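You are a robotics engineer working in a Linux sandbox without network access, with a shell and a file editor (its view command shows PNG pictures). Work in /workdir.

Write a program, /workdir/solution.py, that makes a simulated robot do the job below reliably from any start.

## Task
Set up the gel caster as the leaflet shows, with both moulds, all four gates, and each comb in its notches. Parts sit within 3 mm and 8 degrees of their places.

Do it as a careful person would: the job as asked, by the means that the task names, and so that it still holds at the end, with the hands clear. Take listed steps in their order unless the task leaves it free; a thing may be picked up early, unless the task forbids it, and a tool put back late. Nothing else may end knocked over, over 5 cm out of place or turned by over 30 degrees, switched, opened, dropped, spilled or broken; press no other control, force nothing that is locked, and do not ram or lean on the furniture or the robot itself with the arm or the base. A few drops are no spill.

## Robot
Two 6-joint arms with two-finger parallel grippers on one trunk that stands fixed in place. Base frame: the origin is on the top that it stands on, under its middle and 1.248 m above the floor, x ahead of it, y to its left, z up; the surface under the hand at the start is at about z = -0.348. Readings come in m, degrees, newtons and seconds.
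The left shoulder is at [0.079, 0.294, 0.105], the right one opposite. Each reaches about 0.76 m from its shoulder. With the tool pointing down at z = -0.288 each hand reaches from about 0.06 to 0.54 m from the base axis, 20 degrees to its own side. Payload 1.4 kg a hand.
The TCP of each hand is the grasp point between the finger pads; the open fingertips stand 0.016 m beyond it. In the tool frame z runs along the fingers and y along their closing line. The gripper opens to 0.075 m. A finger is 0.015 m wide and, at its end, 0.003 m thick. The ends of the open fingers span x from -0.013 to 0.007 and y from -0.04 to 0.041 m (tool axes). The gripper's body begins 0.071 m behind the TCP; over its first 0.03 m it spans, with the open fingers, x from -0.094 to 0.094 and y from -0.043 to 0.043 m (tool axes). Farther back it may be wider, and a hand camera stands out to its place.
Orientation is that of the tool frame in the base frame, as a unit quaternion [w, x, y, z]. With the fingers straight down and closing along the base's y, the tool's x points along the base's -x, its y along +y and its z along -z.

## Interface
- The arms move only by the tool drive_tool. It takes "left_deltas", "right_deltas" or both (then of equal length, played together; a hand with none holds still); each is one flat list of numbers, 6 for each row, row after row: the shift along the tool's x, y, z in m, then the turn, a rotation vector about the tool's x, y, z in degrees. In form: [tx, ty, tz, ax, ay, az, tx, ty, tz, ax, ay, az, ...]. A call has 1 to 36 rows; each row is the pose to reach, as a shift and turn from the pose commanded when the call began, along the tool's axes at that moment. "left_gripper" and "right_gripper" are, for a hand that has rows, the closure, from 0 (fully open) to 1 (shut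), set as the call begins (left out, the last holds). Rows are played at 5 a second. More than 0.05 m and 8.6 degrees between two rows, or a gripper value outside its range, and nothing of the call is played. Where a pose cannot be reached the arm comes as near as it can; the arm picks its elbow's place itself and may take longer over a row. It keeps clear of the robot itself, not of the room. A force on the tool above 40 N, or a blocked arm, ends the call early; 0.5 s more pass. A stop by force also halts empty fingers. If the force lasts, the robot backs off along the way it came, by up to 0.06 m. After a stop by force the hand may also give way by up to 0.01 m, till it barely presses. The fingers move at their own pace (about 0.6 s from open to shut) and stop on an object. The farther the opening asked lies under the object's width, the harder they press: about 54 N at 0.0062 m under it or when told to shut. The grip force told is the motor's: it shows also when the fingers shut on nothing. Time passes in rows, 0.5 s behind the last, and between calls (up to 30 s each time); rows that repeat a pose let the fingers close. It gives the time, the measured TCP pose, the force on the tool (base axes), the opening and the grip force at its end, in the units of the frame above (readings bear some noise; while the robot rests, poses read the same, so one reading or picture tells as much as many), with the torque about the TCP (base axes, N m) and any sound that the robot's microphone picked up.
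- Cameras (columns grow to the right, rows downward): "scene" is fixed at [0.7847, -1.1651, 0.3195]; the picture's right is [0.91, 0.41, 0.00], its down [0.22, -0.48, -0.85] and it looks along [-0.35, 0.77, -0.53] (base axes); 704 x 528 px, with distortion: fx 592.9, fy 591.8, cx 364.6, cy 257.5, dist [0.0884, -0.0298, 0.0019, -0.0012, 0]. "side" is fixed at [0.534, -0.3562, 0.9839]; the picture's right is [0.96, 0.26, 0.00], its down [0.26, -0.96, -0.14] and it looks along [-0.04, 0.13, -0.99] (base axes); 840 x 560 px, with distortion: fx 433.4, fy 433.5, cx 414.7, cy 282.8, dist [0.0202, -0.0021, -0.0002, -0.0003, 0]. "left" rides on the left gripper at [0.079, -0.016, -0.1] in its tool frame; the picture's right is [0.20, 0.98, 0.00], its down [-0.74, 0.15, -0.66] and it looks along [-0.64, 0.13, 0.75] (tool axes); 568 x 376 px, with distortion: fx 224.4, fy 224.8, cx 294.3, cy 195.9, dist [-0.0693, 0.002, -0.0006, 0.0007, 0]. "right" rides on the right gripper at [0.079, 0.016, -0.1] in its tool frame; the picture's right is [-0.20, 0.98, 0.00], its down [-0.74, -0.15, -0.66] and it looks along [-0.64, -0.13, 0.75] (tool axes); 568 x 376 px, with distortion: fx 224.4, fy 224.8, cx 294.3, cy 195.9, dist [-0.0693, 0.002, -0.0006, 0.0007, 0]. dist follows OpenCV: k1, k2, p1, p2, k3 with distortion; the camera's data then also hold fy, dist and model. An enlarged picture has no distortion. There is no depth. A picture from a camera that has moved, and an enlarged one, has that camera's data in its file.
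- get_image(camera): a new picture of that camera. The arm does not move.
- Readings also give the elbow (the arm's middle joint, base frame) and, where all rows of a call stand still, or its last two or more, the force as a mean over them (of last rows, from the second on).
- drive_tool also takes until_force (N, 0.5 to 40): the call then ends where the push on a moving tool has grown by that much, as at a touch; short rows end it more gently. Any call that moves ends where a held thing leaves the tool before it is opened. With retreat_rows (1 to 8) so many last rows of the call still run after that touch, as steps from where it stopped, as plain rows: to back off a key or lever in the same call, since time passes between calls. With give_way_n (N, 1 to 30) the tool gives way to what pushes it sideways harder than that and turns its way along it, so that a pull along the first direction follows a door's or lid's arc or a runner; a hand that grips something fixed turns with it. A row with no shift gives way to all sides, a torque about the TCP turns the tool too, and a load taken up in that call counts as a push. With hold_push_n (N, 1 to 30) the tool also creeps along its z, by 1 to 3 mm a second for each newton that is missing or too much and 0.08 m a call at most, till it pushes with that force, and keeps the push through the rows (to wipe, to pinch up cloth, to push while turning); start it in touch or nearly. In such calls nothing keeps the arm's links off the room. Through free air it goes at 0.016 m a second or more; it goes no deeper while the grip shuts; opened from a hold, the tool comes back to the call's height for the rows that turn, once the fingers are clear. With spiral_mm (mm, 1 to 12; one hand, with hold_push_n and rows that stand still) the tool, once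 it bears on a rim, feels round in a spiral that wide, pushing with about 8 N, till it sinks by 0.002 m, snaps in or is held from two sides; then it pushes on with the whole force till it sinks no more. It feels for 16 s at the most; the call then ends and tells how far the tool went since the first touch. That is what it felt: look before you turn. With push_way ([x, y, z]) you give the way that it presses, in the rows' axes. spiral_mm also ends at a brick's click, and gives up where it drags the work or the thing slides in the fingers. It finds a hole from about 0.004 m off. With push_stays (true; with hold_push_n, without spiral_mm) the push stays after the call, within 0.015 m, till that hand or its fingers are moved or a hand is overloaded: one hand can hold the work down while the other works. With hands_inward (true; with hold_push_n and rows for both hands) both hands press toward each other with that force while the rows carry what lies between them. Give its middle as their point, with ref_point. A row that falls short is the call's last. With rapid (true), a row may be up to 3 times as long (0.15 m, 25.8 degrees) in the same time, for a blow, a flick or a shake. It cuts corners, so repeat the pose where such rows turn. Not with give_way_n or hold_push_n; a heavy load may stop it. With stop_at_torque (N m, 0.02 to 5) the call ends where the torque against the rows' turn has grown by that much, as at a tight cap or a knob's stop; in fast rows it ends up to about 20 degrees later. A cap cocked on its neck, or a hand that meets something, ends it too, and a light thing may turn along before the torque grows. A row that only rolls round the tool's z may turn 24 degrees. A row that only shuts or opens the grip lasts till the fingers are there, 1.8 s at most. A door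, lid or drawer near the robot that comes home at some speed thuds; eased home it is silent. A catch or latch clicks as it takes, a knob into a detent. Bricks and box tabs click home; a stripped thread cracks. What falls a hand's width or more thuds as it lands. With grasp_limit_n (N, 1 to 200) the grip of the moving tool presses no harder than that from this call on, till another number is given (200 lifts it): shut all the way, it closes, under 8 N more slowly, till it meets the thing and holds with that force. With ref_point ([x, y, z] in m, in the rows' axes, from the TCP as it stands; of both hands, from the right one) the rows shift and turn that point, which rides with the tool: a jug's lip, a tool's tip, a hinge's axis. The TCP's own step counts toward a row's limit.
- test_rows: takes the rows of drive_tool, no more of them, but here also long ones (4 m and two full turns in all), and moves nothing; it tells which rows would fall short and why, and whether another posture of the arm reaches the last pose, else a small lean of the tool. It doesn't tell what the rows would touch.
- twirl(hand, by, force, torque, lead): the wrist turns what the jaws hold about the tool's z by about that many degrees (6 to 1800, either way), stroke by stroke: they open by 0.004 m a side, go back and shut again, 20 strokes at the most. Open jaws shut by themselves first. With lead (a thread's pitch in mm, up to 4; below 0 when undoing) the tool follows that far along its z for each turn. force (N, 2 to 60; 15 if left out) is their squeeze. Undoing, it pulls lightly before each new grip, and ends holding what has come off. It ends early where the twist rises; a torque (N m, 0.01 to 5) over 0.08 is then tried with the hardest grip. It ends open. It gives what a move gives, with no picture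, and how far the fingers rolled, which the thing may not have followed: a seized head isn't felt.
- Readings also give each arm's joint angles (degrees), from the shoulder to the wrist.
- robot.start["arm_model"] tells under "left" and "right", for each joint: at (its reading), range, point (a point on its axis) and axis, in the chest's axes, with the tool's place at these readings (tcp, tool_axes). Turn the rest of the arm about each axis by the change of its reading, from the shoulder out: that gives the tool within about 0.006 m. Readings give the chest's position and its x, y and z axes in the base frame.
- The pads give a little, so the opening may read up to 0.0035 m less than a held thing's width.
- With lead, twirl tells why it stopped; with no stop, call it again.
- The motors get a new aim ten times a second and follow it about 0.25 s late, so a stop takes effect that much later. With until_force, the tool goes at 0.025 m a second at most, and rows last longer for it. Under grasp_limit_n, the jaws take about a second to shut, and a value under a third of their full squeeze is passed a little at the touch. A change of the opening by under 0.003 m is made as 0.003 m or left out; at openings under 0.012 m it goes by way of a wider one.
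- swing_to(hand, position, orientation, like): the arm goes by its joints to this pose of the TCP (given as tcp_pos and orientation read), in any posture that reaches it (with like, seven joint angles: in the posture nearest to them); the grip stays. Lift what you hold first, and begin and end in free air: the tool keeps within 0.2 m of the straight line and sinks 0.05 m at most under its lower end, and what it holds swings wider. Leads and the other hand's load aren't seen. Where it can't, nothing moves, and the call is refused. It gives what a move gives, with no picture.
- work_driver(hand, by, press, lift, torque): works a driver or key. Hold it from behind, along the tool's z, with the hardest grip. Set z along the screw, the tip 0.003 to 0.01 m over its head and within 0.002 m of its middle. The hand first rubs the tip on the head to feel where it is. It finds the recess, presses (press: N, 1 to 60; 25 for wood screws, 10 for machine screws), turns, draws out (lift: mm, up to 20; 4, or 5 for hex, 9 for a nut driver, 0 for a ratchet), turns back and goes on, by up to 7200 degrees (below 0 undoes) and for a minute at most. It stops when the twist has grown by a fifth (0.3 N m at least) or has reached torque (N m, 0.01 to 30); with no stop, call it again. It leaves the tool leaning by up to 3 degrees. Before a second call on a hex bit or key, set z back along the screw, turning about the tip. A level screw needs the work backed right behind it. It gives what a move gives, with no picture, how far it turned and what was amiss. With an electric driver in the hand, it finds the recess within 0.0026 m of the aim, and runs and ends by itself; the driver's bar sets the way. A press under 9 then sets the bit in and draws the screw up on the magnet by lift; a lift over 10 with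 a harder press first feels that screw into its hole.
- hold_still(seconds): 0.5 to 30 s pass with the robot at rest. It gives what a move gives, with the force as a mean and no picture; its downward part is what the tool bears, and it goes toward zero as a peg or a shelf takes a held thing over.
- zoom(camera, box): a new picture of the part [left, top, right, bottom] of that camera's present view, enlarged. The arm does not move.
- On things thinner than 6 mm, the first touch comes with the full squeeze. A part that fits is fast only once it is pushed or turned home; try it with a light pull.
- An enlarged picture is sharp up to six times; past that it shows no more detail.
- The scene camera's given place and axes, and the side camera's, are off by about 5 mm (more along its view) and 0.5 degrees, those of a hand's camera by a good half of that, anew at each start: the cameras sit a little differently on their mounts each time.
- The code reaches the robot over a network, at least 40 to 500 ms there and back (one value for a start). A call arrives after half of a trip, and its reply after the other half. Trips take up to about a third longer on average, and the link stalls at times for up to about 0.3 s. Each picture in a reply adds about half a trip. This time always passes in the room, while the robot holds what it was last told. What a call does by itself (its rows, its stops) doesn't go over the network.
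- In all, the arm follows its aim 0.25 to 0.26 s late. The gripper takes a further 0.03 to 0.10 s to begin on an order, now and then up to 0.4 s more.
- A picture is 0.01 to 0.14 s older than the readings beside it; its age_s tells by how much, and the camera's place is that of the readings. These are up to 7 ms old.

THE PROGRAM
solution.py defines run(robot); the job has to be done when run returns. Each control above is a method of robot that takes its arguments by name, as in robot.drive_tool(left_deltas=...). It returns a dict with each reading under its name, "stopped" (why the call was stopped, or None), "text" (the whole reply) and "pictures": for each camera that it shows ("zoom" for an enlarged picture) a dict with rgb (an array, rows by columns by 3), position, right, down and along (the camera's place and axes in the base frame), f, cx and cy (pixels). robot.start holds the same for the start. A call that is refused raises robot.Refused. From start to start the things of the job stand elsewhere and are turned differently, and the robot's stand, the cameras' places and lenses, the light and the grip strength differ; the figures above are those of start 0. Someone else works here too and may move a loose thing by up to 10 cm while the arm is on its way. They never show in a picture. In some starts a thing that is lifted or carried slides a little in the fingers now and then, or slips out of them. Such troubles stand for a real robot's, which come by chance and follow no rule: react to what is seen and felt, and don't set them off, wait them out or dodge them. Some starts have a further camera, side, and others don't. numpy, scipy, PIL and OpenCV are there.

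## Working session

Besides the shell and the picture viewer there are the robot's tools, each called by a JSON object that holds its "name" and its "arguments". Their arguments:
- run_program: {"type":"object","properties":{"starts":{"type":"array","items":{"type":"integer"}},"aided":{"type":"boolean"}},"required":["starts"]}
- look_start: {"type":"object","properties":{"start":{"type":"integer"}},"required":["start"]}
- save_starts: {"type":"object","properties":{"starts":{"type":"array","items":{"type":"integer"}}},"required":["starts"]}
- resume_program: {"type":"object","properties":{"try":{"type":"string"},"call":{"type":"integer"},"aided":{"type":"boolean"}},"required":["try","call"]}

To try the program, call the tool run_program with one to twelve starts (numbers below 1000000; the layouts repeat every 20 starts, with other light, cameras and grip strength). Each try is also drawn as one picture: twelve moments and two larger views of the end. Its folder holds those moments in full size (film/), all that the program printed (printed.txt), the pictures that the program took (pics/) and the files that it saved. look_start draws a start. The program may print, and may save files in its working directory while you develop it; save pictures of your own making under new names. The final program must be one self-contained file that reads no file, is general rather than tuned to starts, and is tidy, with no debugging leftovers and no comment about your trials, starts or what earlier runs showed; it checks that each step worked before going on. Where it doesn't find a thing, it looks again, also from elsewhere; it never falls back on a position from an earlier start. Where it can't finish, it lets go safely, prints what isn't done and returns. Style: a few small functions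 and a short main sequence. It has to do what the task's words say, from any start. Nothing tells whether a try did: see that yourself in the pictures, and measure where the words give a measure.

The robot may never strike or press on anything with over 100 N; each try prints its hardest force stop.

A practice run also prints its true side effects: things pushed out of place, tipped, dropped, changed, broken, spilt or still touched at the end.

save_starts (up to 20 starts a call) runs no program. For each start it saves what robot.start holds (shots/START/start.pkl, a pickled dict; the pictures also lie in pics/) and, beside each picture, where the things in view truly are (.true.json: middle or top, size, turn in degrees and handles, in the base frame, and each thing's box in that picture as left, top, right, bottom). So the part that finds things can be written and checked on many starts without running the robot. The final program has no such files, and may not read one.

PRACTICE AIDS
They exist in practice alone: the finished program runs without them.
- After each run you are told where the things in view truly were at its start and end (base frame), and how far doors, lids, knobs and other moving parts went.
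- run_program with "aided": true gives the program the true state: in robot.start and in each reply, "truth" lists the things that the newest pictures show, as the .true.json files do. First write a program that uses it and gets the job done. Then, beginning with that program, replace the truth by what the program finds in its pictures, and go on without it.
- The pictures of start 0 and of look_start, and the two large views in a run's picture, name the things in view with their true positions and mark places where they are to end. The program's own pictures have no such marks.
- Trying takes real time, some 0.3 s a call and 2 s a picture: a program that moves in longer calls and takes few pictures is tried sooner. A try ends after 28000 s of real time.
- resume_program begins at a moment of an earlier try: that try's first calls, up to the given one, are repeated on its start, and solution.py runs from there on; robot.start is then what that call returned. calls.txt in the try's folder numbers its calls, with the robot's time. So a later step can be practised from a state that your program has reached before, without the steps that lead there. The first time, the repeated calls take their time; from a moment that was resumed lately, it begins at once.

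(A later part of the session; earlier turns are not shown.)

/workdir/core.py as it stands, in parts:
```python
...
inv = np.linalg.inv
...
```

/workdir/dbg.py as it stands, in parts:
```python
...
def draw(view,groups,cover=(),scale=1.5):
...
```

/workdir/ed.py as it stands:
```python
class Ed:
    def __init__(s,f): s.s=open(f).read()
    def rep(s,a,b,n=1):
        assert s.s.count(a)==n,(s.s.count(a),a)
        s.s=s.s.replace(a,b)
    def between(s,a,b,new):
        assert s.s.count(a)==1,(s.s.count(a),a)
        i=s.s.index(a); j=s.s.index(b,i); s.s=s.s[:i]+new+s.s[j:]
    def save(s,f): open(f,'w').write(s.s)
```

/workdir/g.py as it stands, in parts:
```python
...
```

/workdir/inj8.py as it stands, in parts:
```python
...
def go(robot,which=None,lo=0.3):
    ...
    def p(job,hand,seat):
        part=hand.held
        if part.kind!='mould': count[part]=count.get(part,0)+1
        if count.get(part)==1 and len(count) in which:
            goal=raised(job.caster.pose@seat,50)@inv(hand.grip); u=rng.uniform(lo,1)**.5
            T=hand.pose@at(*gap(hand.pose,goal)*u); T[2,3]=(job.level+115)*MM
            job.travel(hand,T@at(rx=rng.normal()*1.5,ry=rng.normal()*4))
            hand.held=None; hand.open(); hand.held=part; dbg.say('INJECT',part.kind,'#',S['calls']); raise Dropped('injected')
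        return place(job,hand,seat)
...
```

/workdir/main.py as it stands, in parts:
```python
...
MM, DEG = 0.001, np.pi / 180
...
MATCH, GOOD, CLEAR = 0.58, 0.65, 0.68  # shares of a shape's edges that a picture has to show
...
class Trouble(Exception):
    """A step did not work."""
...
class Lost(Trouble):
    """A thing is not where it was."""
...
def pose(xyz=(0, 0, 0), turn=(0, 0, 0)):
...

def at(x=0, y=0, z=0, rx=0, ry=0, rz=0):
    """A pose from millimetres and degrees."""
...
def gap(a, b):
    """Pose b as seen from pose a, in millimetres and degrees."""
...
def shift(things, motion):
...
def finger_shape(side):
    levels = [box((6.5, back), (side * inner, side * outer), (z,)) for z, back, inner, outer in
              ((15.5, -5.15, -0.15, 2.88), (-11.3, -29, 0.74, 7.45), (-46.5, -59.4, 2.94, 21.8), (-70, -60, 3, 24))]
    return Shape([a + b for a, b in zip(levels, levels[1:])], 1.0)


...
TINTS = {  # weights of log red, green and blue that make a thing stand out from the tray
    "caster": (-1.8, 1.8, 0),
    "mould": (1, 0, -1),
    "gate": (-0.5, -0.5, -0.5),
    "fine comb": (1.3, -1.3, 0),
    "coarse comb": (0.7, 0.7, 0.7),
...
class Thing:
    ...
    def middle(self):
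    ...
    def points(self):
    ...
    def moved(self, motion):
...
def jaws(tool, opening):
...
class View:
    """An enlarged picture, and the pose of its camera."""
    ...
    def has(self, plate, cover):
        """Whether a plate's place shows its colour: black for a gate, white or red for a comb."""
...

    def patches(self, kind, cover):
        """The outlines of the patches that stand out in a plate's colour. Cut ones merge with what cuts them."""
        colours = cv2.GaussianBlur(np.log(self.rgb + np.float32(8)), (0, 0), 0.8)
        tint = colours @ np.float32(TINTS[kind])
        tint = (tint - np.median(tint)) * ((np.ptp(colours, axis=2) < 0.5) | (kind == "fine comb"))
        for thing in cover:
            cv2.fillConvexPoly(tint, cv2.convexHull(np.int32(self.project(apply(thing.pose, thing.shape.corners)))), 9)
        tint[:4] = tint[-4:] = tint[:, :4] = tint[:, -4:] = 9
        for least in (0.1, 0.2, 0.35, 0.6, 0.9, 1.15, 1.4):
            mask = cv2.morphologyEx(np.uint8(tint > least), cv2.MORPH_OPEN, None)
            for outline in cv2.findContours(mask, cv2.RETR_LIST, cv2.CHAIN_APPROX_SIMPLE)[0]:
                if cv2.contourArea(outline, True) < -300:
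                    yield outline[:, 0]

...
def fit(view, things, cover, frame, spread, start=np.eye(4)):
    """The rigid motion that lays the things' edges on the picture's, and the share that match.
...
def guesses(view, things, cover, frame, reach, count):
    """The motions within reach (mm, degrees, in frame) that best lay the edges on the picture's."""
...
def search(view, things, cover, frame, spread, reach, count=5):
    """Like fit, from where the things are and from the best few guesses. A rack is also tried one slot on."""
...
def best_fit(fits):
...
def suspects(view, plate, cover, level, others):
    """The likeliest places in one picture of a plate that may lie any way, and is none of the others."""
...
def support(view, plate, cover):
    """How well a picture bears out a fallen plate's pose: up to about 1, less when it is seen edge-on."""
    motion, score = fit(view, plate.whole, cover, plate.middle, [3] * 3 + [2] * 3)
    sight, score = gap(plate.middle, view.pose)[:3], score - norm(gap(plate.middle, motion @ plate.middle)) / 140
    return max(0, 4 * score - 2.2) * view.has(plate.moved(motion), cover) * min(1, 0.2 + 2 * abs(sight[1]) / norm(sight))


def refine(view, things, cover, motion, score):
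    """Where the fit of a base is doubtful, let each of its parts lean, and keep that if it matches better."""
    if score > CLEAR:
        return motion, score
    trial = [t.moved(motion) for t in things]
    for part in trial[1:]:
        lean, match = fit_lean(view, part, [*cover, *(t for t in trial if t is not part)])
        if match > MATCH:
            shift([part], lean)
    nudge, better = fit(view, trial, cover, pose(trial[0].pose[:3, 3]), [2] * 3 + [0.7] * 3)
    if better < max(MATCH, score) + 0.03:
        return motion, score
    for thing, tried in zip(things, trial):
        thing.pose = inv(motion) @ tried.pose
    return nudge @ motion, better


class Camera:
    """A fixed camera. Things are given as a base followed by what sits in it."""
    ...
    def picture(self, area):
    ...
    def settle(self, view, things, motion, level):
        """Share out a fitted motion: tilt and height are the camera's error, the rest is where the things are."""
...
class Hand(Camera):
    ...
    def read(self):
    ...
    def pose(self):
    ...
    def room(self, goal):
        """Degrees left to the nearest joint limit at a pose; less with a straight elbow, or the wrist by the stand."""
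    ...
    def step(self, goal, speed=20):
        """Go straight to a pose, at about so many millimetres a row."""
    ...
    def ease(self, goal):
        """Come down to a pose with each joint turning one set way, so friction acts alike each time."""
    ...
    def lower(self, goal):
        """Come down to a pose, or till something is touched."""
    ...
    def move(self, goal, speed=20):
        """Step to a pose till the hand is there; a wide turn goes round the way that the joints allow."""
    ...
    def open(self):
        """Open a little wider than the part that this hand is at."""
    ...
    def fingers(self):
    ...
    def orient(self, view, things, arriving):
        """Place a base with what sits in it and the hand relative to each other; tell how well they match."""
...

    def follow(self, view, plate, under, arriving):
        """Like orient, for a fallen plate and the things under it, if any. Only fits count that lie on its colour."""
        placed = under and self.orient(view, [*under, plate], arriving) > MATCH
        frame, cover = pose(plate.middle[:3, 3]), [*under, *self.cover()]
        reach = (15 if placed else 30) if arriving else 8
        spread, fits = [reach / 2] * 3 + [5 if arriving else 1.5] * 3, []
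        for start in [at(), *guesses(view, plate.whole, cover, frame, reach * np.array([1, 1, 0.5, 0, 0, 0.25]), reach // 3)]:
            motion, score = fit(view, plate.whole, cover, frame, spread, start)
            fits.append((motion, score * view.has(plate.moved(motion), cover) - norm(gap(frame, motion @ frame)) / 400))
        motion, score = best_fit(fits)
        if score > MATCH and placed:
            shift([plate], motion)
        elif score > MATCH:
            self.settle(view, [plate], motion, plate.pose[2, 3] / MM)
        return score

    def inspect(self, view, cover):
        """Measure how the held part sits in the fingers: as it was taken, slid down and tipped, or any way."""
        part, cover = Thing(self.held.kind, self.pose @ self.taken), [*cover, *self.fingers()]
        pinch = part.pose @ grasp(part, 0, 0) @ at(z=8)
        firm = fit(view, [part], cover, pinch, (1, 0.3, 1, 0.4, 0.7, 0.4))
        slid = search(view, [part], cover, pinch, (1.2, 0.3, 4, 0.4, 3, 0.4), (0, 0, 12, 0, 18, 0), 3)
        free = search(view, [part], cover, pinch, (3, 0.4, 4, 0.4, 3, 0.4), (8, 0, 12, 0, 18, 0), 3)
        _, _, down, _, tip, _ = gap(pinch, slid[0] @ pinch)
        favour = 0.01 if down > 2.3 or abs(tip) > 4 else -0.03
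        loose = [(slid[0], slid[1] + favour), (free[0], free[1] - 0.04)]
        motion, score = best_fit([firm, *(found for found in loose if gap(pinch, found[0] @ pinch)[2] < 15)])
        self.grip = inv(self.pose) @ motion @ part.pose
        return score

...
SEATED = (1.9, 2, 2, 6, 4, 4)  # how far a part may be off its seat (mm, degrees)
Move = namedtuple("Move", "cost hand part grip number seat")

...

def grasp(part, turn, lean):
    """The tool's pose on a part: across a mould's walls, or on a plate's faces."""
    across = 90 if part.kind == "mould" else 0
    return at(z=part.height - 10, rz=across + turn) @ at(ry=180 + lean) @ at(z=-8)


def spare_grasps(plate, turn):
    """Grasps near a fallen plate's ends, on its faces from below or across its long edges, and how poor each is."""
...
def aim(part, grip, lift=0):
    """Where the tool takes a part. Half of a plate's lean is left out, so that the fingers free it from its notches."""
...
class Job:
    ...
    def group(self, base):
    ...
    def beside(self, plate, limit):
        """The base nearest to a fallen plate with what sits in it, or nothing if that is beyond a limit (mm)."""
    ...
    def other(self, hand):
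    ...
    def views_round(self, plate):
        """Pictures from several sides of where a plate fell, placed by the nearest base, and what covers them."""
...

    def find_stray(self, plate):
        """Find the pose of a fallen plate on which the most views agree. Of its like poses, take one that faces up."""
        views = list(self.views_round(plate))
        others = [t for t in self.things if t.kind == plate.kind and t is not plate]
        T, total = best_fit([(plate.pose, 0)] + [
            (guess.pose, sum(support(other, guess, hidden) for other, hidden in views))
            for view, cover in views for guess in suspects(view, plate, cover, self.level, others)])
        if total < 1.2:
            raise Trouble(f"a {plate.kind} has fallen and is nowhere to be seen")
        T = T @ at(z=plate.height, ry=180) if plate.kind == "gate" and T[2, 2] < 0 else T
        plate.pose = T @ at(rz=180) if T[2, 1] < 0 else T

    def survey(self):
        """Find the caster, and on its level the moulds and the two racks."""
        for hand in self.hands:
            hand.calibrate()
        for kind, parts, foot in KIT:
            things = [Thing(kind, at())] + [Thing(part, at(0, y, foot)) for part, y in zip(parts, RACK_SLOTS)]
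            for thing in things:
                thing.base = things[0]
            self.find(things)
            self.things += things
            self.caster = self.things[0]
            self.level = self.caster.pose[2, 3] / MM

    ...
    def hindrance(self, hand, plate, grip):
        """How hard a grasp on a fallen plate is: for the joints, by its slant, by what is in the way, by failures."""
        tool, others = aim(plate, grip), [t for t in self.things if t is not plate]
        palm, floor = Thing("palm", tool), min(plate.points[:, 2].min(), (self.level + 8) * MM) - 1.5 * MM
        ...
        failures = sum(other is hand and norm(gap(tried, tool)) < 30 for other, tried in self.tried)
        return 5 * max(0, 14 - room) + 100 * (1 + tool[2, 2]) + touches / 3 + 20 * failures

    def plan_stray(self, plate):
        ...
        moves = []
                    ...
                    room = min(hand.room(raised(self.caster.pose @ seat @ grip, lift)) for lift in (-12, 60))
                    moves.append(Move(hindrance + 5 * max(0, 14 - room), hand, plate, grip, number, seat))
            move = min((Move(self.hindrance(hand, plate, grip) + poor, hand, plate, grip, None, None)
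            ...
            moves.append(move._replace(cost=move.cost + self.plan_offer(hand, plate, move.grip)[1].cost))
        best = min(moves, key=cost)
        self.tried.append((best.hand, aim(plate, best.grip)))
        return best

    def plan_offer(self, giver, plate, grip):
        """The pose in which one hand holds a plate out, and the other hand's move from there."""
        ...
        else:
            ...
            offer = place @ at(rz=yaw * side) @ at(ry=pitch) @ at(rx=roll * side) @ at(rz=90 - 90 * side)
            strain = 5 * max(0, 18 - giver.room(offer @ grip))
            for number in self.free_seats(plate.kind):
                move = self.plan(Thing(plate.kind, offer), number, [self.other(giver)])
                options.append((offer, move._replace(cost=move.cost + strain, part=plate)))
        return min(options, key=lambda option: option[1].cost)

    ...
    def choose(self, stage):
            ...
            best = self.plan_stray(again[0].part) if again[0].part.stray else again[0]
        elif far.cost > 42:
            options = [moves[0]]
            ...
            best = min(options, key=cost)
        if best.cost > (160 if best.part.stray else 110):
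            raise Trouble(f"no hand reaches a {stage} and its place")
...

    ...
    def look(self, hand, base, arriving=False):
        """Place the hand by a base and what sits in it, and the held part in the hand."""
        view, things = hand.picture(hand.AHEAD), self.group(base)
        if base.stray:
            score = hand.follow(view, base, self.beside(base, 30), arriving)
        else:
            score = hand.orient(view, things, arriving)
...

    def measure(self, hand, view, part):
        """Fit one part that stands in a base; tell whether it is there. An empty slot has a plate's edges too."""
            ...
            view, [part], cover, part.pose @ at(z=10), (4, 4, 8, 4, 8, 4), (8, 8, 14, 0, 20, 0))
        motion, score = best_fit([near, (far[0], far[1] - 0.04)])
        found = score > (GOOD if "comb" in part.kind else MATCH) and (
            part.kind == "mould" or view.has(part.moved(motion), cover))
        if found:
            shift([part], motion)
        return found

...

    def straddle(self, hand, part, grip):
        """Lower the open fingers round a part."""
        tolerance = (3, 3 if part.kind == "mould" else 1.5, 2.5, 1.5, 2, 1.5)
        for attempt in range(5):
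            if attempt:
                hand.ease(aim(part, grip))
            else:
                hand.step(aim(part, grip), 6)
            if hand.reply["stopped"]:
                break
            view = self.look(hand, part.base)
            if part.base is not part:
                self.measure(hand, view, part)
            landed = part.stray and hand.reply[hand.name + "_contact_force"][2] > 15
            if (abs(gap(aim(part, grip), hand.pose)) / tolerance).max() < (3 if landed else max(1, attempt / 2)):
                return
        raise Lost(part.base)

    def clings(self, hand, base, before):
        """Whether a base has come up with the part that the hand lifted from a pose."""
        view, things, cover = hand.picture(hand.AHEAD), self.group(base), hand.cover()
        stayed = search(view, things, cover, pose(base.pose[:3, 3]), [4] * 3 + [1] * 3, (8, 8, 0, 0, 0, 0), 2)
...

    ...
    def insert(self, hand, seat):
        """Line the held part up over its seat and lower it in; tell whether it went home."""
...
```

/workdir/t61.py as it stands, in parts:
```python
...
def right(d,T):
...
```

```bash
cd /workdir && grep -n "TAKE\|swing\| L[0-9]* .*comb sc\|PASSED\|stopped" runs/041_start751/log.txt | awk '/swing 0.79 \[ 0  0  1  5/{f=1} f{print; n++} n>18{exit}' | cut -c1-150; grep -n "TAKE\|swing\| L[0-9]* .*comb sc\|PASSED\|stopped" runs/041_start744/log.txt | awk '/swing 0.79/{f=1} f{print; n++} n>14{exit}' | cut -c1-150
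```

```text
846:  swing 0.79 [ 0  0  1  5 -1 -1]
848:TAKE left fine comb
851: L261 #644 l fine comb sc 0.69 corr [-16.4 -1.3 0.9] base [355.0 -16.6 152.7] hand [32.5 15.4 -50.3 1.0 -0.1 -0.7]
854: L262 #646 l fine comb sc 0.53 corr [-16.4 -1.3 0.9] base [355.0 -16.6 152.7] hand [-0.7 -2.5 -27.2 1.3 0.2 0.3]
857:  swing 0.79 [ 0  0  1  6 -1 -1]
859:TAKE left fine comb
862: L263 #653 l fine comb sc 0.70 corr [-16.5 -2.0 0.8] base [354.9 -17.4 151.8] hand [33.3 16.1 -49.3 1.6 -0.2 -1.8]
865: L264 #655 l fine comb sc 0.49 corr [-16.5 -2.0 0.8] base [354.9 -17.4 151.8] hand [-3.1 -3.9 -28.3 1.1 -0.4 1.6]
868:  swing 0.80 [ 0  1  0  6 -1 -1]
870:TAKE left fine comb
873: L265 #662 l fine comb sc 0.70 corr [-19.4 -0.4 1.5] base [354.4 -15.3 152.4] hand [32.7 16.8 -45.4 -0.1 1.2 -1.0]
876: L266 #664 l fine comb sc 0.49 corr [-19.4 -0.4 1.5] base [354.4 -15.3 152.4] hand [-1.5 -3.6 -31.0 1.3 -0.7 0.6]
904:TAKE left fine comb
908: L275 #689 l fine comb sc 0.78 corr [4.0 0.5 2.8] base [374.8 88.1 -76.1] hand [-5.7 7.9 -64.0 2.1 -0.3 4.9]
913: L277 #691 l fine comb sc 0.78 corr [5.3 0.0 2.9] base [372.6 86.6 -77.5] hand [-1.9 1.1 -28.0 -2.3 2.9 -0.6]
916: L279 #693 l fine comb sc 0.79 corr [4.9 0.1 2.9] base [373.4 86.0 -76.6] hand [-1.3 -0.0 -25.6 -0.9 -0.4 0.1]
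920: L281 #695 l fine comb sc 0.78 corr [7.5 0.0 0.3] base [370.9 84.6 -76.5] hand [-0.9 1.0 -13.4 0.4 -0.2 -0.1]
924: L283 #697 l fine comb sc 0.76 corr [14.0 -0.4 1.0] base [362.7 85.9 -77.9] hand [-0.4 1.7 -13.7 -0.2 0.9 -0.7]
925:   #698 t1571 l rows 8 d [0.3 -1.5 13.8 0.2 -0.8 0.7] F [3.7 2.3 15.4] w 46.0 g 0 stopped in row 4 (left hand): the force on the tool passed its l
450:  swing 0.79 [-1  0  2  0 -1  1]
452:TAKE left coarse comb
455: L123 #361 l coarse comb sc 0.65 corr [-19.9 -1.1 1.0] base [327.3 1.0 118.9] hand [10.8 16.7 -42.0 0.7 1.1 -1.4]
458: L124 #363 l coarse comb sc 0.64 corr [-10.0 -1.4 3.6] base [317.8 3.1 120.5] hand [-16.9 -2.5 -32.1 3.7 1.2 0.4]
460: L125 #365 l coarse comb sc 0.71 corr [-11.8 -2.9 3.4] base [317.5 5.6 120.4] hand [-0.0 0.6 -22.6 1.0 -1.4 0.4]
462: L126 #367 l coarse comb sc 0.42 corr [-11.8 -2.9 3.4] base [317.5 5.6 120.4] hand [0.4 0.3 -0.7 -0.2 0.0 -0.1]
465:  swing 0.77 [-1  0  2  0 -2  1]
467:TAKE left coarse comb
470: L127 #374 l coarse comb sc 0.67 corr [-21.9 -5.6 0.5] base [339.5 -25.5 116.2] hand [32.3 11.8 -60.0 2.6 -5.0 -0.5]
473: L128 #376 l coarse comb sc 0.50 corr [-21.9 -5.6 0.5] base [339.5 -25.5 116.2] hand [1.2 -4.0 -25.6 1.9 0.2 0.1]
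476:  swing 0.76 [-1 -1  2  0 -2  1]
478:TAKE left coarse comb
481: L129 #383 l coarse comb sc 0.69 corr [-24.9 -6.0 0.4] base [328.3 5.4 116.9] hand [15.2 12.4 -36.4 3.5 -4.1 -1.4]
484: L130 #385 l coarse comb sc 0.59 corr [-12.8 -4.2 1.8] base [322.3 1.1 119.2] hand [-12.0 -1.6 -37.5 2.1 2.5 1.3]
486: L131 #387 l coarse comb sc 0.69 corr [-10.0 -4.5 2.2] base [319.1 4.8 119.7] hand [-5.8 -1.3 -27.9 0.3 0.0 0.4]
```

```bash
cd /workdir && python3 mont.py /tmp/a.jpg 3 0.55 1.0 runs/041_start749/L063.jpg runs/041_start749/L064.jpg runs/041_start749/L065.jpg runs/041_start751/L261.jpg runs/041_start751/L262.jpg runs/041_start744/L123.jpg runs/041_start744/L124.jpg runs/041_start744/L125.jpg runs/041_start744/L126.jpg
```

```text
(no output)
```

View /tmp/a.jpg

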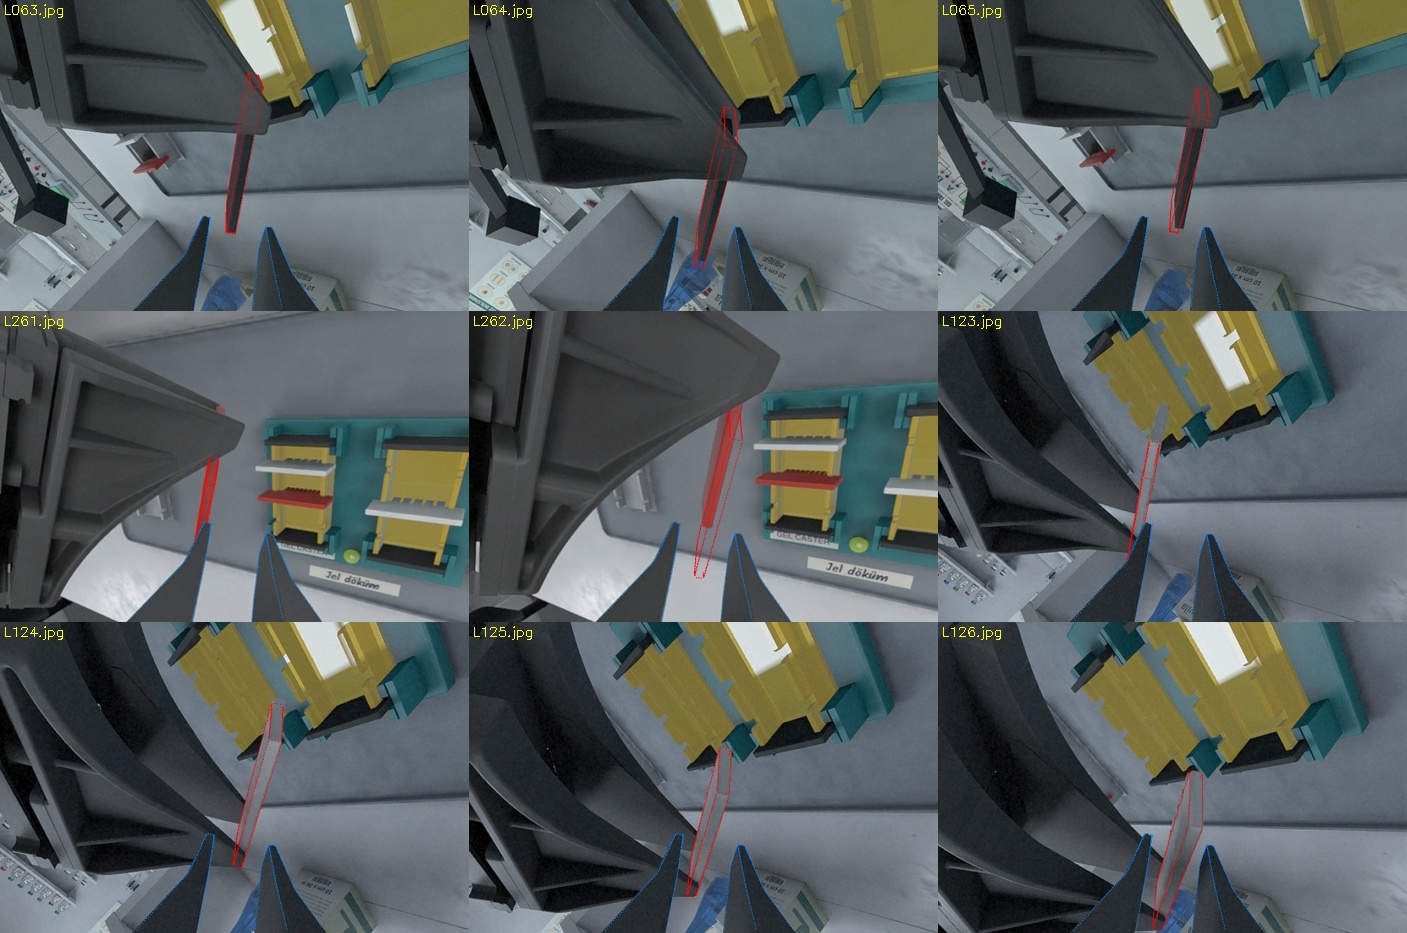

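```bash
cd /workdir && cat > t70.py <<'E'
import sys,re,pickle,glob,dbg,main as m
from main import *
def load(run,n):
    d=pickle.load(open(f'{run}/L{n:03d}.pkl','rb'))
    T=d['cam']; v=View(dict(rgb=cv2.imdecode(d['jpg'],1),f=d['f'],cx=d['centre'][0],cy=d['centre'][1],right=T[:3,0],down=T[:3,1],along=T[:3,2],position=T[:3,3]))
    return d,v
out=[]
for run in sorted(glob.glob('runs/041_*')):
    L=open(run+'/log.txt').read().split('\n'); last=None; k=0
    for i,l in enumerate(L):
        mm=re.match(r' L(\d+) ',l)
        if mm: last=int(mm[1])
        if l.startswith('PICK'): fresh=True
        if l.startswith('  swing') and fresh:
            fresh=False
            sw=np.array(re.search(r'\[(.*)\]',l)[1].split(),float)
            d,_=load(run,last); kind,P=d['group'][0]
            w=float(re.search(r' w ([\d.]+)',L[i+1])[1])
            plate=Thing(kind,P)
            grips=[g for t in (0,180) for g,_ in spare_grasps(plate,t)]
            g=min(grips,key=lambda g:norm(gap(P@g,d['pose'])))
            x,_,z,_,ry,_=gap(P@g,d['pose']); tool=g@at(x,0,z,0,ry,0)@at(z=10)@at(*sw)@at(z=-10)
            ns=[]
            for l2 in L[i+3:]:
                if l2.startswith(('  swing',' PASSED','FIND','GAVE')): break
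                mm=re.match(r' L(\d+) .* sc ([\d.-]+)',l2)
                if mm: ns.append((int(mm[1]),float(mm[2])))
            corr=None; line=''
            for j,(n,sc) in enumerate(ns):
                d,v=load(run,n); cam=d['read']@d['eye']; own=jaws(d['read'],d['width'])
                if j==0: P=d['read']@inv(d['pose'])@d['group'][0][1]
                v.pose=cam
                things=[Thing(kind,P)]+jaws(P@tool,w)
                mo,s=search(v,things,own,pose(P[:3,3]),[15]*3+[4]*3,(50,50,24,0,0,8) if j==0 else (15,15,6,0,0,3))
                shift(things,mo); m2,s2=fit(v,things[:1],own+things[1:],things[0].middle,[2]*6)
                line+=f" | {n} {sc:.2f}>{s:.2f} pl {s2:.2f} mv {norm(gap(P,things[0].pose)[:3]):.0f}"
                P=things[0].pose
                f=f'/tmp/h_{run[-3:]}_{n}.jpg'; cv2.imwrite(f,dbg.draw(v,[things[1:],things[:1]],own))
            print(run[-3:],kind[:4],line)
E
python3 t70.py
```

```text
744 coar  | 123 0.65>0.58 pl 0.66 mv 25 | 124 0.64>0.62 pl 0.69 mv 10 | 125 0.71>0.65 pl 0.73 mv 16 | 126 0.42>0.66 pl 0.74 mv 2
744 coar  | 147 0.65>0.66 pl 0.79 mv 3 | 148 0.61>0.68 pl 0.78 mv 5 | 149 0.66>0.67 pl 0.78 mv 1 | 150 0.66>0.67 pl 0.78 mv 2 | 151 0.57>0.66 pl 0.75 mv 2
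744 coar  | 181 0.56>0.65 pl 0.64 mv 14
744 fine  | 316 0.71>0.54 pl 0.81 mv 3 | 317 0.72>0.52 pl 0.76 mv 2 | 318 0.74>0.54 pl 0.40 mv 13 | 319 0.75>0.53 pl 0.82 mv 14 | 320 0.76>0.52 pl 0.82 mv 2
749 gate  | 63 0.60>0.69 pl 0.77 mv 13 | 64 0.53>0.61 pl 0.76 mv 10
749 gate  | 81 0.77>0.63 pl 0.82 mv 7 | 82 0.72>0.63 pl 0.77 mv 2 | 83 0.74>0.62 pl 0.78 mv 1 | 84 0.75>0.62 pl 0.77 mv 3 | 85 0.74>0.62 pl 0.76 mv 1 | 86 0.74>0.61 pl 0.75 mv 3
749 fine 
751 gate  | 87 0.68>0.52 pl 0.79 mv 26 | 88 0.53>0.54 pl 0.76 mv 3
751 fine  | 181 0.77>0.71 pl 0.81 mv 1 | 182 0.79>0.71 pl 0.81 mv 4 | 183 0.78>0.68 pl 0.80 mv 2
751 fine  | 261 0.69>0.50 pl 0.69 mv 25 | 262 0.53>0.63 pl 0.81 mv 5
751 fine  | 335 0.70>0.58 pl 0.80 mv 25 | 336 0.51>0.64 pl 0.81 mv 4
751 fine  | 354 0.56>0.55 pl 0.70 mv 29
753 gate  | 57 0.62>0.60 pl 0.81 mv 13 | 58 0.64>0.53 pl 0.75 mv 13 | 59 0.62>0.55 pl 0.72 mv 1 | 60 0.63>0.53 pl 0.73 mv 0 | 61 0.62>0.52 pl 0.74 mv 1 | 62 0.64>0.52 pl 0.73 mv 1
753 coar  | 123 0.76>0.77 pl 0.82 mv 3 | 124 0.76>0.75 pl 0.80 mv 2 | 125 0.75>0.75 pl 0.80 mv 1 | 126 0.71>0.72 pl 0.78 mv 3 | 127 0.75>0.73 pl 0.79 mv 2
```

```bash
cd /workdir && python3 mont.py /tmp/a.jpg 3 0.55 1.0 /tmp/h_744_123.jpg /tmp/h_744_317.jpg /tmp/h_749_64.jpg /tmp/h_751_87.jpg /tmp/h_751_261.jpg /tmp/h_753_60.jpg
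```

```text
(no output)
```

View /tmp/a.jpg

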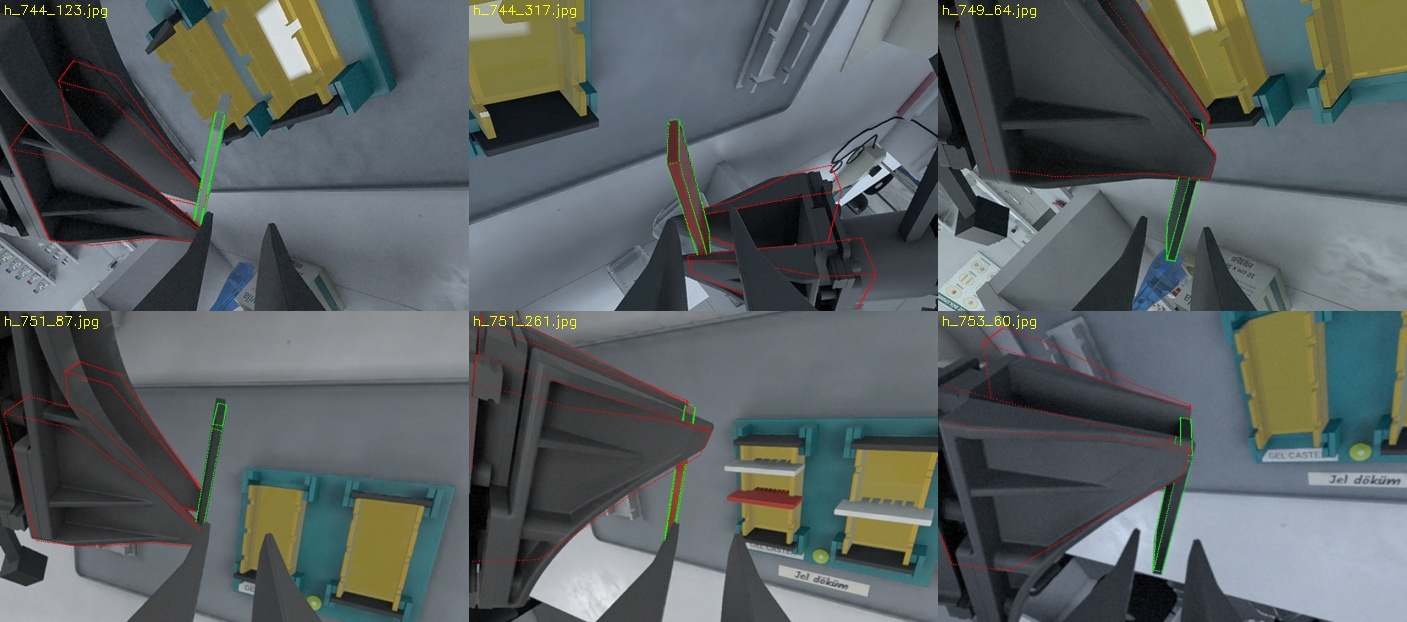

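```bash
cd /workdir && cp main.py main_r4.py && cat > e1.py <<'E'
from ed import Ed
e=Ed('main.py')
e.between('    def follow(self','    def inspect(self','''    def follow(self, view, plate, under, arriving):
        """Like orient, for a fallen plate and the things that bear it, if any. Fits on its colour count more."""
        placed = under and self.orient(view, [*under, plate], arriving) > MATCH
        frame, reach = pose(plate.middle[:3, 3]), (15 if placed else 30) if arriving else 8
        spread, limits = [reach / 2] * 3 + [5 if arriving else 1.5] * 3, reach * np.array([1, 1, 0.5, 0, 0, 0.25])
        fits = []
        for start in [at(), *guesses(view, plate.whole, under + self.cover(), frame, limits, reach // 3)]:
            cover = [t if placed else t.moved(start) for t in under] + self.cover()
            motion, score = fit(view, plate.whole, cover, frame, spread, start)
            doubt = norm(gap(frame, motion @ frame)) / 400 + (0 if view.has(plate.moved(motion), cover) else 0.13)
            fits.append((motion, score - doubt))
        motion, score = best_fit(fits)
        if score > MATCH and placed:
            shift([plate], motion)
        elif score > MATCH:
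            self.settle(view, [plate], motion, plate.pose[2, 3] / MM)
        return score

''')
e.rep('(-70, -60, 3, 24)','(-70, -80, 3, 26)')
e.save('main.py')
E
python3 e1.py; cat > t71.py <<'E'
exec(open('t70.py').read().split("            corr=None")[0]+'''
            line=''; h=object.__new__(Hand); h.held=None; h.shift=np.zeros(3); h.turn=np.eye(3)
            for j,(n,sc) in enumerate(ns):
                d,v=load(run,n); h.name=d['hand']; h.eye=d['eye']; q=Rotation.from_matrix(d['read'][:3,:3]).as_quat()
                h.reply={h.name+'_orientation':q[[3,0,1,2]],h.name+'_tcp_pos':d['read'][:3,3],h.name+'_grip_width':d['width']*MM}
                if j==0: plate=Thing(kind,d['read']@inv(d['pose'])@d['group'][0][1]); g0=re.search(r'hand \\[(.*)\\]',[l for l in L if l.startswith(f' L{n} ')][0])[1].split(); plate.pose[:3,3]+=d['read'][:3,:3]@(np.array(g0[:3],float)+(0,0,55))*MM
                v.pose=h.pose@h.eye; P=inv(h.pose)@plate.pose
                s=h.follow(v,plate,jaws(plate.pose@tool,w),j==0)
                line+=f" | {n} {sc:.2f}>{s:.2f} mv {norm(gap(P,inv(h.pose)@plate.pose)[:3]):.0f}"
                f=f'/tmp/h_{run[-3:]}_{n}.jpg'; cv2.imwrite(f,dbg.draw(v,[jaws(plate.pose@tool,w),[plate]],h.fingers()))
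            print(run[-3:],kind[:4],line)
''')
E
python3 t71.py; grep -n -A12 "swing 0.76" runs/041_start749/log.txt | cut -c1-330
```

```text
744 coar  | 123 0.65>0.71 mv 21 | 124 0.64>0.70 mv 8 | 125 0.71>0.73 mv 3 | 126 0.42>0.73 mv 2
744 coar  | 147 0.65>0.75 mv 15 | 148 0.61>0.75 mv 10 | 149 0.66>0.77 mv 3 | 150 0.66>0.77 mv 0 | 151 0.57>0.75 mv 3
744 coar  | 181 0.56>0.61 mv 20
744 fine  | 316 0.71>0.80 mv 5 | 317 0.72>0.77 mv 5 | 318 0.74>0.78 mv 2 | 319 0.75>0.80 mv 2 | 320 0.76>0.81 mv 1
749 gate  | 63 0.60>0.75 mv 13 | 64 0.53>0.74 mv 5
749 gate  | 81 0.77>0.78 mv 16 | 82 0.72>0.73 mv 9 | 83 0.74>0.77 mv 0 | 84 0.75>0.76 mv 3 | 85 0.74>0.76 mv 2 | 86 0.74>0.75 mv 3
749 fine 
751 gate  | 87 0.68>0.70 mv 22 | 88 0.53>0.68 mv 19
751 fine  | 181 0.77>0.80 mv 12 | 182 0.79>0.80 mv 4 | 183 0.78>0.78 mv 4
751 fine  | 261 0.69>0.76 mv 19 | 262 0.53>0.75 mv 7
751 fine  | 335 0.70>0.63 mv 23 | 336 0.51>0.79 mv 10
751 fine  | 354 0.56>0.70 mv 14
753 gate  | 57 0.62>0.79 mv 24 | 58 0.64>0.74 mv 3 | 59 0.62>0.72 mv 1 | 60 0.63>0.71 mv 2 | 61 0.62>0.72 mv 2 | 62 0.64>0.74 mv 2
753 coar  | 123 0.76>0.82 mv 9 | 124 0.76>0.82 mv 2 | 125 0.75>0.82 mv 1 | 126 0.71>0.79 mv 2 | 127 0.75>0.80 mv 1
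522:  swing 0.76 [ 0  0  1  0 -1 -1]
523-   #412 t879 r rows 2 d [0.2 -1.0 -1.0 0.5 -1.5 -1.2] F [-0.4 -0.1 2.8] w 4.2 g 33  
524-TAKE left fine comb
525-   #413 t880 l rows 2 d [0.0 0.0 0.0 -0.0 0.0 0.0] F [-1.7 -1.4 -1.2] w 23.2 g 0  
526-   #414 t882 l rows 21 d [-86.7 -257.3 -53.7 63.5 42.4 -39.7] F [-2.7 -0.2 -1.3] w 23.2 g 0  left hand out of reach, approached as far as the arm can: row 4 (row 4: joint 4 at its end (1 is at the shoulder); short by 0.011 m and 4.0 degrees)
527-   #415 t883 l rows 20 d [-70.7 -251.4 -43.3 60.7 40.5 -37.4] F [-1.6 0.8 -1.4] w 23.2 g 0  left hand out of reach, approached as far as the arm can: row 2 (row 2: joint 4 at its end (1 is at the shoulder); short by 0.005 m and 2.0 degrees)
528-   #416 t884 l rows 20 d [-69.1 -249.9 -40.3 59.9 40.2 -37.3] F [-1.5 -0.7 -1.0] w 23.2 g 0  left hand out of reach, approached as far as the arm can: row 2 (row 2: joint 4 at its end (1 is at the shoulder); short by 0.005 m and 2.0 degrees)
529-   #417 t885 l rows 19 d [-65.3 -248.8 -41.2 59.5 40.0 -36.6] F [-2.4 0.0 -0.9] w 23.2 g 0  left hand out of reach, approached as far as the arm can: row 2 (row 2: joint 4 at its end (1 is at the shoulder); short by 0.005 m and 2.0 degrees)
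530-GAVE UP the left hand does not get where it should F 3 L 144
531-   #418 t891 r rows 24 d [14.7 2.7 -112.4 36.6 41.7 85.7] F [-0.9 -0.3 -1.1] w 4.2 g 33  
532-   #419 t896 r rows 22 d [10.1 -95.2 -62.6 58.4 -4.6 73.4] F [-2.0 -0.7 -1.8] w 4.2 g 33  
533-   #420 t898 r rows 5 d [1.8 2.9 52.6 -0.8 -0.9 0.4] F [-0.8 -0.1 -0.4] w 4.2 g 33  
534-   #421 t901 r rows 12 d [4.0 3.0 41.0 -0.7 -0.2 -0.2] F [0.3 0.2 11.1] w 4.2 g 33  
```

```bash
cd /workdir && cat > t72.py <<'E'
import glob,re,numpy as np
norm_,stray=[],[]
for f in sorted(glob.glob('runs/0[234]*/log.txt')):
    L=open(f).read().split('\n'); cur=None
    for l in L:
        if l.startswith('PICK'): cur=dict(f=f[5:18],kind=l.split()[2],F=[],stray=False,z=[])
        elif cur is None: continue
        elif l.startswith('TAKE'): cur['stray']=True
        elif l.startswith(('FIND','PLACE','GAVE','TROUBLE')):
            cur['ok']=False; (stray if cur['stray'] else norm_).append(cur); cur=None
        elif re.match(r' L\d+ ',l) and 'hand [' in l and cur['F']: cur['F'][-1][1]=round(float(l.split('hand [')[1].split()[2]))
        else:
            m=re.search(r'F \[(.*?)\] w ([\d.]+) g (\d+)',l)
            if m:
                if int(m[3])>8: cur['ok']=True; (stray if cur['stray'] else norm_).append(cur); cur=None
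                else: cur['F'].append([99 if 'passed its' in l else round(float(m[1].split()[2])),None])
mx=np.array([max(a for a,_ in c['F']) for c in norm_ if c['ok'] and c['F']])
print(len(mx),np.percentile(mx,[50,90,99,99.7,100]))
for c in norm_:
    if c['F'] and max(a for a,_ in c['F'])>18 and '742' not in c['f']: print(c['f'],c['kind'],c['ok'],c['F'][-5:])
print()
for c in stray:
    if c['f'][:3] in('040','041') and c['F'] and max(a for a,_ in c['F'])>15: print(c['f'][-4:-1],c['kind'][:4],int(c['ok']),' '.join(f'{a}/{z}' for a,z in c['F'] if a>12 or (z is not None and z>-18)))
E
python3 t72.py
```

```text
940 [ 2.     2.     3.    23.915 99.   ]
021_start213/ coarse False [[25, -10], [99, -18], [99, -21], [1, None], [3, None]]
021_start213/ coarse True [[1, -21], [99, -20], [99, -20], [99, -13], [28, -19]]
024_start234/ mould False [[-2, None], [1, None], [99, -64]]

700 gate 1 5/-1 18/-1
706 fine 0 2/0 99/None
709 fine 1 8/-4 17/-4
709 coar 1 12/-5 22/-6
709 coar 0 2/-3 10/-2 18/-4
709 coar 0 99/None
709 coar 1 10/-5 22/-6
709 coar 1 2/-3 9/-2 15/-2 16/-1
711 gate 1 11/-2 17/-2
744 coar 1 14/-2 16/-2
744 coar 0 99/None
744 coar 1 8/-3 15/-4 28/-4
744 coar 0 27/-8 99/None
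744 coar 0 99/None
744 coar 0 26/-8 99/None
744 coar 0 37/-12 99/None
744 fine 1 11/-7 18/-5 25/-6
744 coar 0 26/-8 99/None
744 coar 1 7/-2 19/-1
744 coar 1 11/-1 28/-6
744 coar 0 24/-8 99/None
744 coar 0 35/-12 99/None
748 gate 1 12/-3 17/-2
748 gate 1 9/-4 12/-3 14/-3 19/-2
748 gate 0 38/-27 99/None
748 gate 0 99/None
751 gate 1 6/-1 13/-2 17/-2
751 fine 1 2/0 7/-3 14/-4 19/-3
751 fine 0 14/-12 25/-12 34/-12 99/None
751 fine 0 20/-16 33/-15 99/None
751 fine 1 11/-7 20/-7
751 fine 0 22/-13 34/-14 99/None
751 fine 0 16/-13 28/-13 37/-14 99/None
751 fine 0 19/-16 32/-16 99/None
751 fine 1 11/-7 20/-7
751 fine 0 14/-13 26/-12 35/-12 99/None
```

```bash
cd /workdir && cat > e2.py <<'E'
from ed import Ed
e=Ed('main.py')
e.between('    def straddle(self','    def clings(self','''    def straddle(self, hand, part, grip):
        """Lower the open fingers round a part. Once they land on something, they press no further."""
        tolerance = (3, 3 if part.kind == "mould" else 1.5, 2.5, 1.5, 2, 1.5)
        for attempt in range(5):
            if attempt:
                hand.ease(aim(part, grip))
            elif part.stray:
                hand.lower(aim(part, grip))
            else:
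                hand.step(aim(part, grip), 6)
            landed = hand.reply["stopped"] or hand.reply[hand.name + "_contact_force"][2] > 15
            view = self.look(hand, part.base)
            if part.base is not part:
                self.measure(hand, view, part)
            if (abs(gap(aim(part, grip), hand.pose)) / tolerance).max() < (3.5 if landed else max(1, attempt / 2)):
                return
            if landed:
                break
        raise Lost(part.base)

''')
e.rep('''        view, things = hand.picture(hand.AHEAD), self.group(base)
        if base.stray:
            score = hand.follow(view, base, self.beside(base, 30), arriving)
''','''        view, things, giver = hand.picture(hand.AHEAD), self.group(base), self.other(hand)
        if base.stray:
            under = jaws(base.pose @ inv(giver.grip), giver.width) if giver.held else self.beside(base, 30)
            score = hand.follow(view, base, under, arriving)
''')
e.between('    def find_stray(self','    def survey(self','''    def find_stray(self, plate):
        """Find the pose, near where a plate fell, on which the most views agree. Of like poses, take the upper."""
        def total(guess):
            away = norm((guess.middle - plate.middle)[:2, 3]) / (100 * MM)
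            return sum(support(view, guess, cover) for view, cover in views) - away ** 2

        views = list(self.views_round(plate))
        others = [t for t in self.things if t.kind == plate.kind and t is not plate]
        found = [guess for view, cover in views for guess in suspects(view, plate, cover, self.level, others)]
        T, score = best_fit([(plate.pose, 0)] + [(guess.pose, total(guess)) for guess in found])
        if score < 1:
            raise Trouble(f"a {plate.kind} has fallen and is nowhere to be seen")
        T = T @ at(z=plate.height, ry=180) if plate.kind == "gate" and T[2, 2] < 0 else T
        plate.pose = T @ at(rz=180) if T[2, 1] < 0 else T

''')
e.rep('''        best = min(moves, key=cost)
        self.tried.append((best.hand, aim(plate, best.grip)))
''','''        best = min(moves, key=cost)
        self.tried.append((best.hand, aim(plate, best.grip)))
        if best.cost > HOPELESS or len(self.tried) > 6:
            raise Trouble(f"a {plate.kind} has fallen where the fingers cannot take it")
''')
e.rep('if best.cost > (160 if best.part.stray else 110):','if best.cost > HOPELESS:')
e.rep('''Move = namedtuple(''','''AWKWARD, HOPELESS = 42, 110  # costs of a move: worth going round, not worth trying
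Move = namedtuple(''')
e.rep('elif far.cost > 42:','elif far.cost > AWKWARD:')
e.between('''        motion, score = best_fit([near, (far[0], far[1] - 0.04)])''','''        if found:
            shift([part], motion)''','''        sunk = part.points[:, 2].min() - part.moved(far[0]).points[:, 2].min() > 8 * MM
        motion, score = near if sunk else best_fit([near, (far[0], far[1] - 0.04)])
        found = score > (GOOD if "comb" in part.kind else MATCH) and (
            part.kind == "mould" or view.has(part.moved(motion), cover))
''')
e.save('main.py')
E
python3 e2.py; awk 'length>120{print FILENAME":"FNR": "length}' main.py; cat t66.py | head -40
```

```text
main.py:411: 124
main.py:503: 121
main.py:849: 122
main.py:943: 121
from t61 import *
def one(d):
    plate=Thing(d['kind'],d['last']); B=d['shots'][0]['near'][0][1]; views=[]
    for s in d['shots']:
        cover=things(s['cover']); shift([s['view'],*cover],B@inv(s['near'][0][1])); views.append((s['view'],cover))
    others=[Thing(k,T) for k,T in d['shots'][0]['things'] if k==d['kind']]
    return [(g.pose,sum(support(o,g,h) for o,h in views)) for v,c in views for g in suspects(v,plate,c,d['level'],others)]
if __name__=='__main__':
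    D=load(); t=time.time()
    with Pool(2) as p: R=p.map(one,D)
    pickle.dump(R,open('v/found.pkl','wb'))
    print('  '.join('%s%s %.1f/%.1f'%(d['name'],d['kind'][0],max([s for T,s in r if right(d,T)],default=0),max([s for T,s in r if not right(d,T)],default=0)) for d,r in zip(D,R)),time.time()-t)
```

```bash
cd /workdir && cat > t73.py <<'E'
from t61 import *
D=load(); R=pickle.load(open('v/found.pkl','rb'))
for w in (0,0.5,1,2):
    ok=0; out=[]
    for d,r in zip(D,R):
        mid=Thing(d['kind'],d['last']).middle
        rr=[(T,s-w*(norm((Thing(d['kind'],T).middle-mid)[:2,3])/.1)**2) for T,s in r]
        a=max([s for T,s in rr if right(d,T)],default=0); b=max([s for T,s in rr if not right(d,T)],default=0)
        ok+=a>max(b,1)
        if a<=max(b,1)+.3 or a<1.8: out.append('%s%s %.1f/%.1f'%(d['name'],d['kind'][0],a,b))
    print(w,ok,len(D),out)
print([round(max([norm((Thing(d['kind'],T).middle-Thing(d['kind'],d['last']).middle)[:2,3])/MM for T,s in r if right(d,T)],default=0)) for d,r in zip(D,R)])
E
python3 t73.py; sed -n '411p;503p;849p;943p' main.py
```

```text
0 26 30 ['7222c 0.0/2.0', '7291g 0.0/1.6', '7292f 1.1/0.2', '7293c 1.0/2.1', '7322c 2.4/2.7']
0.5 27 30 ['7222c 0.0/1.3', '7291g 0.0/0.4', '7292f 1.1/0.2', '7293c 0.6/1.0']
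1 27 30 ['7222c 0.0/0.7', '7281g 1.7/0.9', '7291g 0.0/-0.4', '7292f 1.1/0.2', '7293c 0.2/0.6']
2 27 30 ['7222c 0.0/0.2', '7281g 1.2/0.5', '7291g 0.0/-0.9', '7292f 1.1/0.2', '7293c -0.5/0.1']
[108, 101, 17, 23, 0, 17, 22, 54, 25, 56, 72, 57, 75, 98, 97, 0, 6, 86, 31, 59, 8, 10, 13, 22, 57, 45, 135, 26, 80, 12]
    tints = cv2.GaussianBlur(np.log(view.rgb + np.float32(8)), (0, 0), blur) @ np.float32([TINTS[t.kind] for t in things]).T
    return max(0, 4 * score - 2.2) * view.has(plate.moved(motion), cover) * min(1, 0.2 + 2 * abs(sight[1]) / norm(sight))
        self.cameras = self.hands + [Camera(robot, name) for name in ("side", "scene") if name in robot.start["pictures"]]
                moves.append(Move(max(0, 14 - room) * 5 - lean + 10 * way, hand, part, grip, number, seat @ at(rz=flip)))
```

```bash
cd /workdir && cat > e3.py <<'E'
from ed import Ed
e=Ed('main.py')
e.rep('''    tints = cv2.GaussianBlur(np.log(view.rgb + np.float32(8)), (0, 0), blur) @ np.float32([TINTS[t.kind] for t in things]).T
''','''    tints = view.log_colours(blur) @ np.float32([TINTS[t.kind] for t in things]).T
''')
e.rep('''        colours = cv2.GaussianBlur(np.log(self.rgb + np.float32(8)), (0, 0), 0.8)
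''','''        colours = self.log_colours(0.8)
''')
e.rep('''    def patches(self, kind''','''    def log_colours(self, blur):
        return cv2.GaussianBlur(np.log(self.rgb + np.float32(8)), (0, 0), blur)

    def patches(self, kind''')
e.between('''    sight, score = gap(plate.middle, view.pose)''','''

def refine(''','''    score -= norm(gap(plate.middle, motion @ plate.middle)) / 140
    sight = gap(plate.middle, view.pose)[:3]
    facing = min(1, 0.2 + 2 * abs(sight[1]) / norm(sight))
    return max(0, 4 * score - 2.2) * view.has(plate.moved(motion), cover) * facing
''')
e.rep('''        self.cameras = self.hands + [Camera(robot, name) for name in ("side", "scene") if name in robot.start["pictures"]]
''','''        fixed = [Camera(robot, name) for name in ("side", "scene") if name in robot.start["pictures"]]
        self.cameras = self.hands + fixed
''')
e.rep('''                moves.append(Move(max(0, 14 - room) * 5 - lean + 10 * way, hand, part, grip, number, seat @ at(rz=flip)))
                if room > 14:
''','''                moves.append(Move(strain(room) - lean + 10 * way, hand, part, grip, number, seat @ at(rz=flip)))
                if not strain(room):
''')
e.rep('return 5 * max(0, 14 - room) + 100','return strain(room) + 100')
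e.rep('hindrance + 5 * max(0, 14 - room)','hindrance + strain(room)')
e.rep('''            strain = 5 * max(0, 18 - giver.room(offer @ grip))
''','''            effort = strain(giver.room(offer @ grip) - 4)
''')
e.rep('cost=move.cost + strain,','cost=move.cost + effort,')
e.rep('''def grasp(part, turn, lean):''','''def strain(room):
    """The cost of leaving the joints only so many degrees of room."""
    return 5 * max(0, 14 - room)


def grasp(part, turn, lean):''')
e.save('main.py')
e=Ed('inj8.py')
e.rep("hand.held=None; hand.open();","job.tried.clear(); hand.held=None; hand.open();")
e.save('inj8.py')
E
python3 e3.py; awk 'length>120{print FILENAME":"FNR": "length}' main.py; python3 -m pyflakes main.py 2>&1 | head; python3 -c "import main"; cat > solution.py <<'E'
import sys; sys.path.insert(0,'/workdir')
import inj8
def run(robot): inj8.go(robot,lo=0.2)
E
```

```text
python3.13: No module named pyflakes
```

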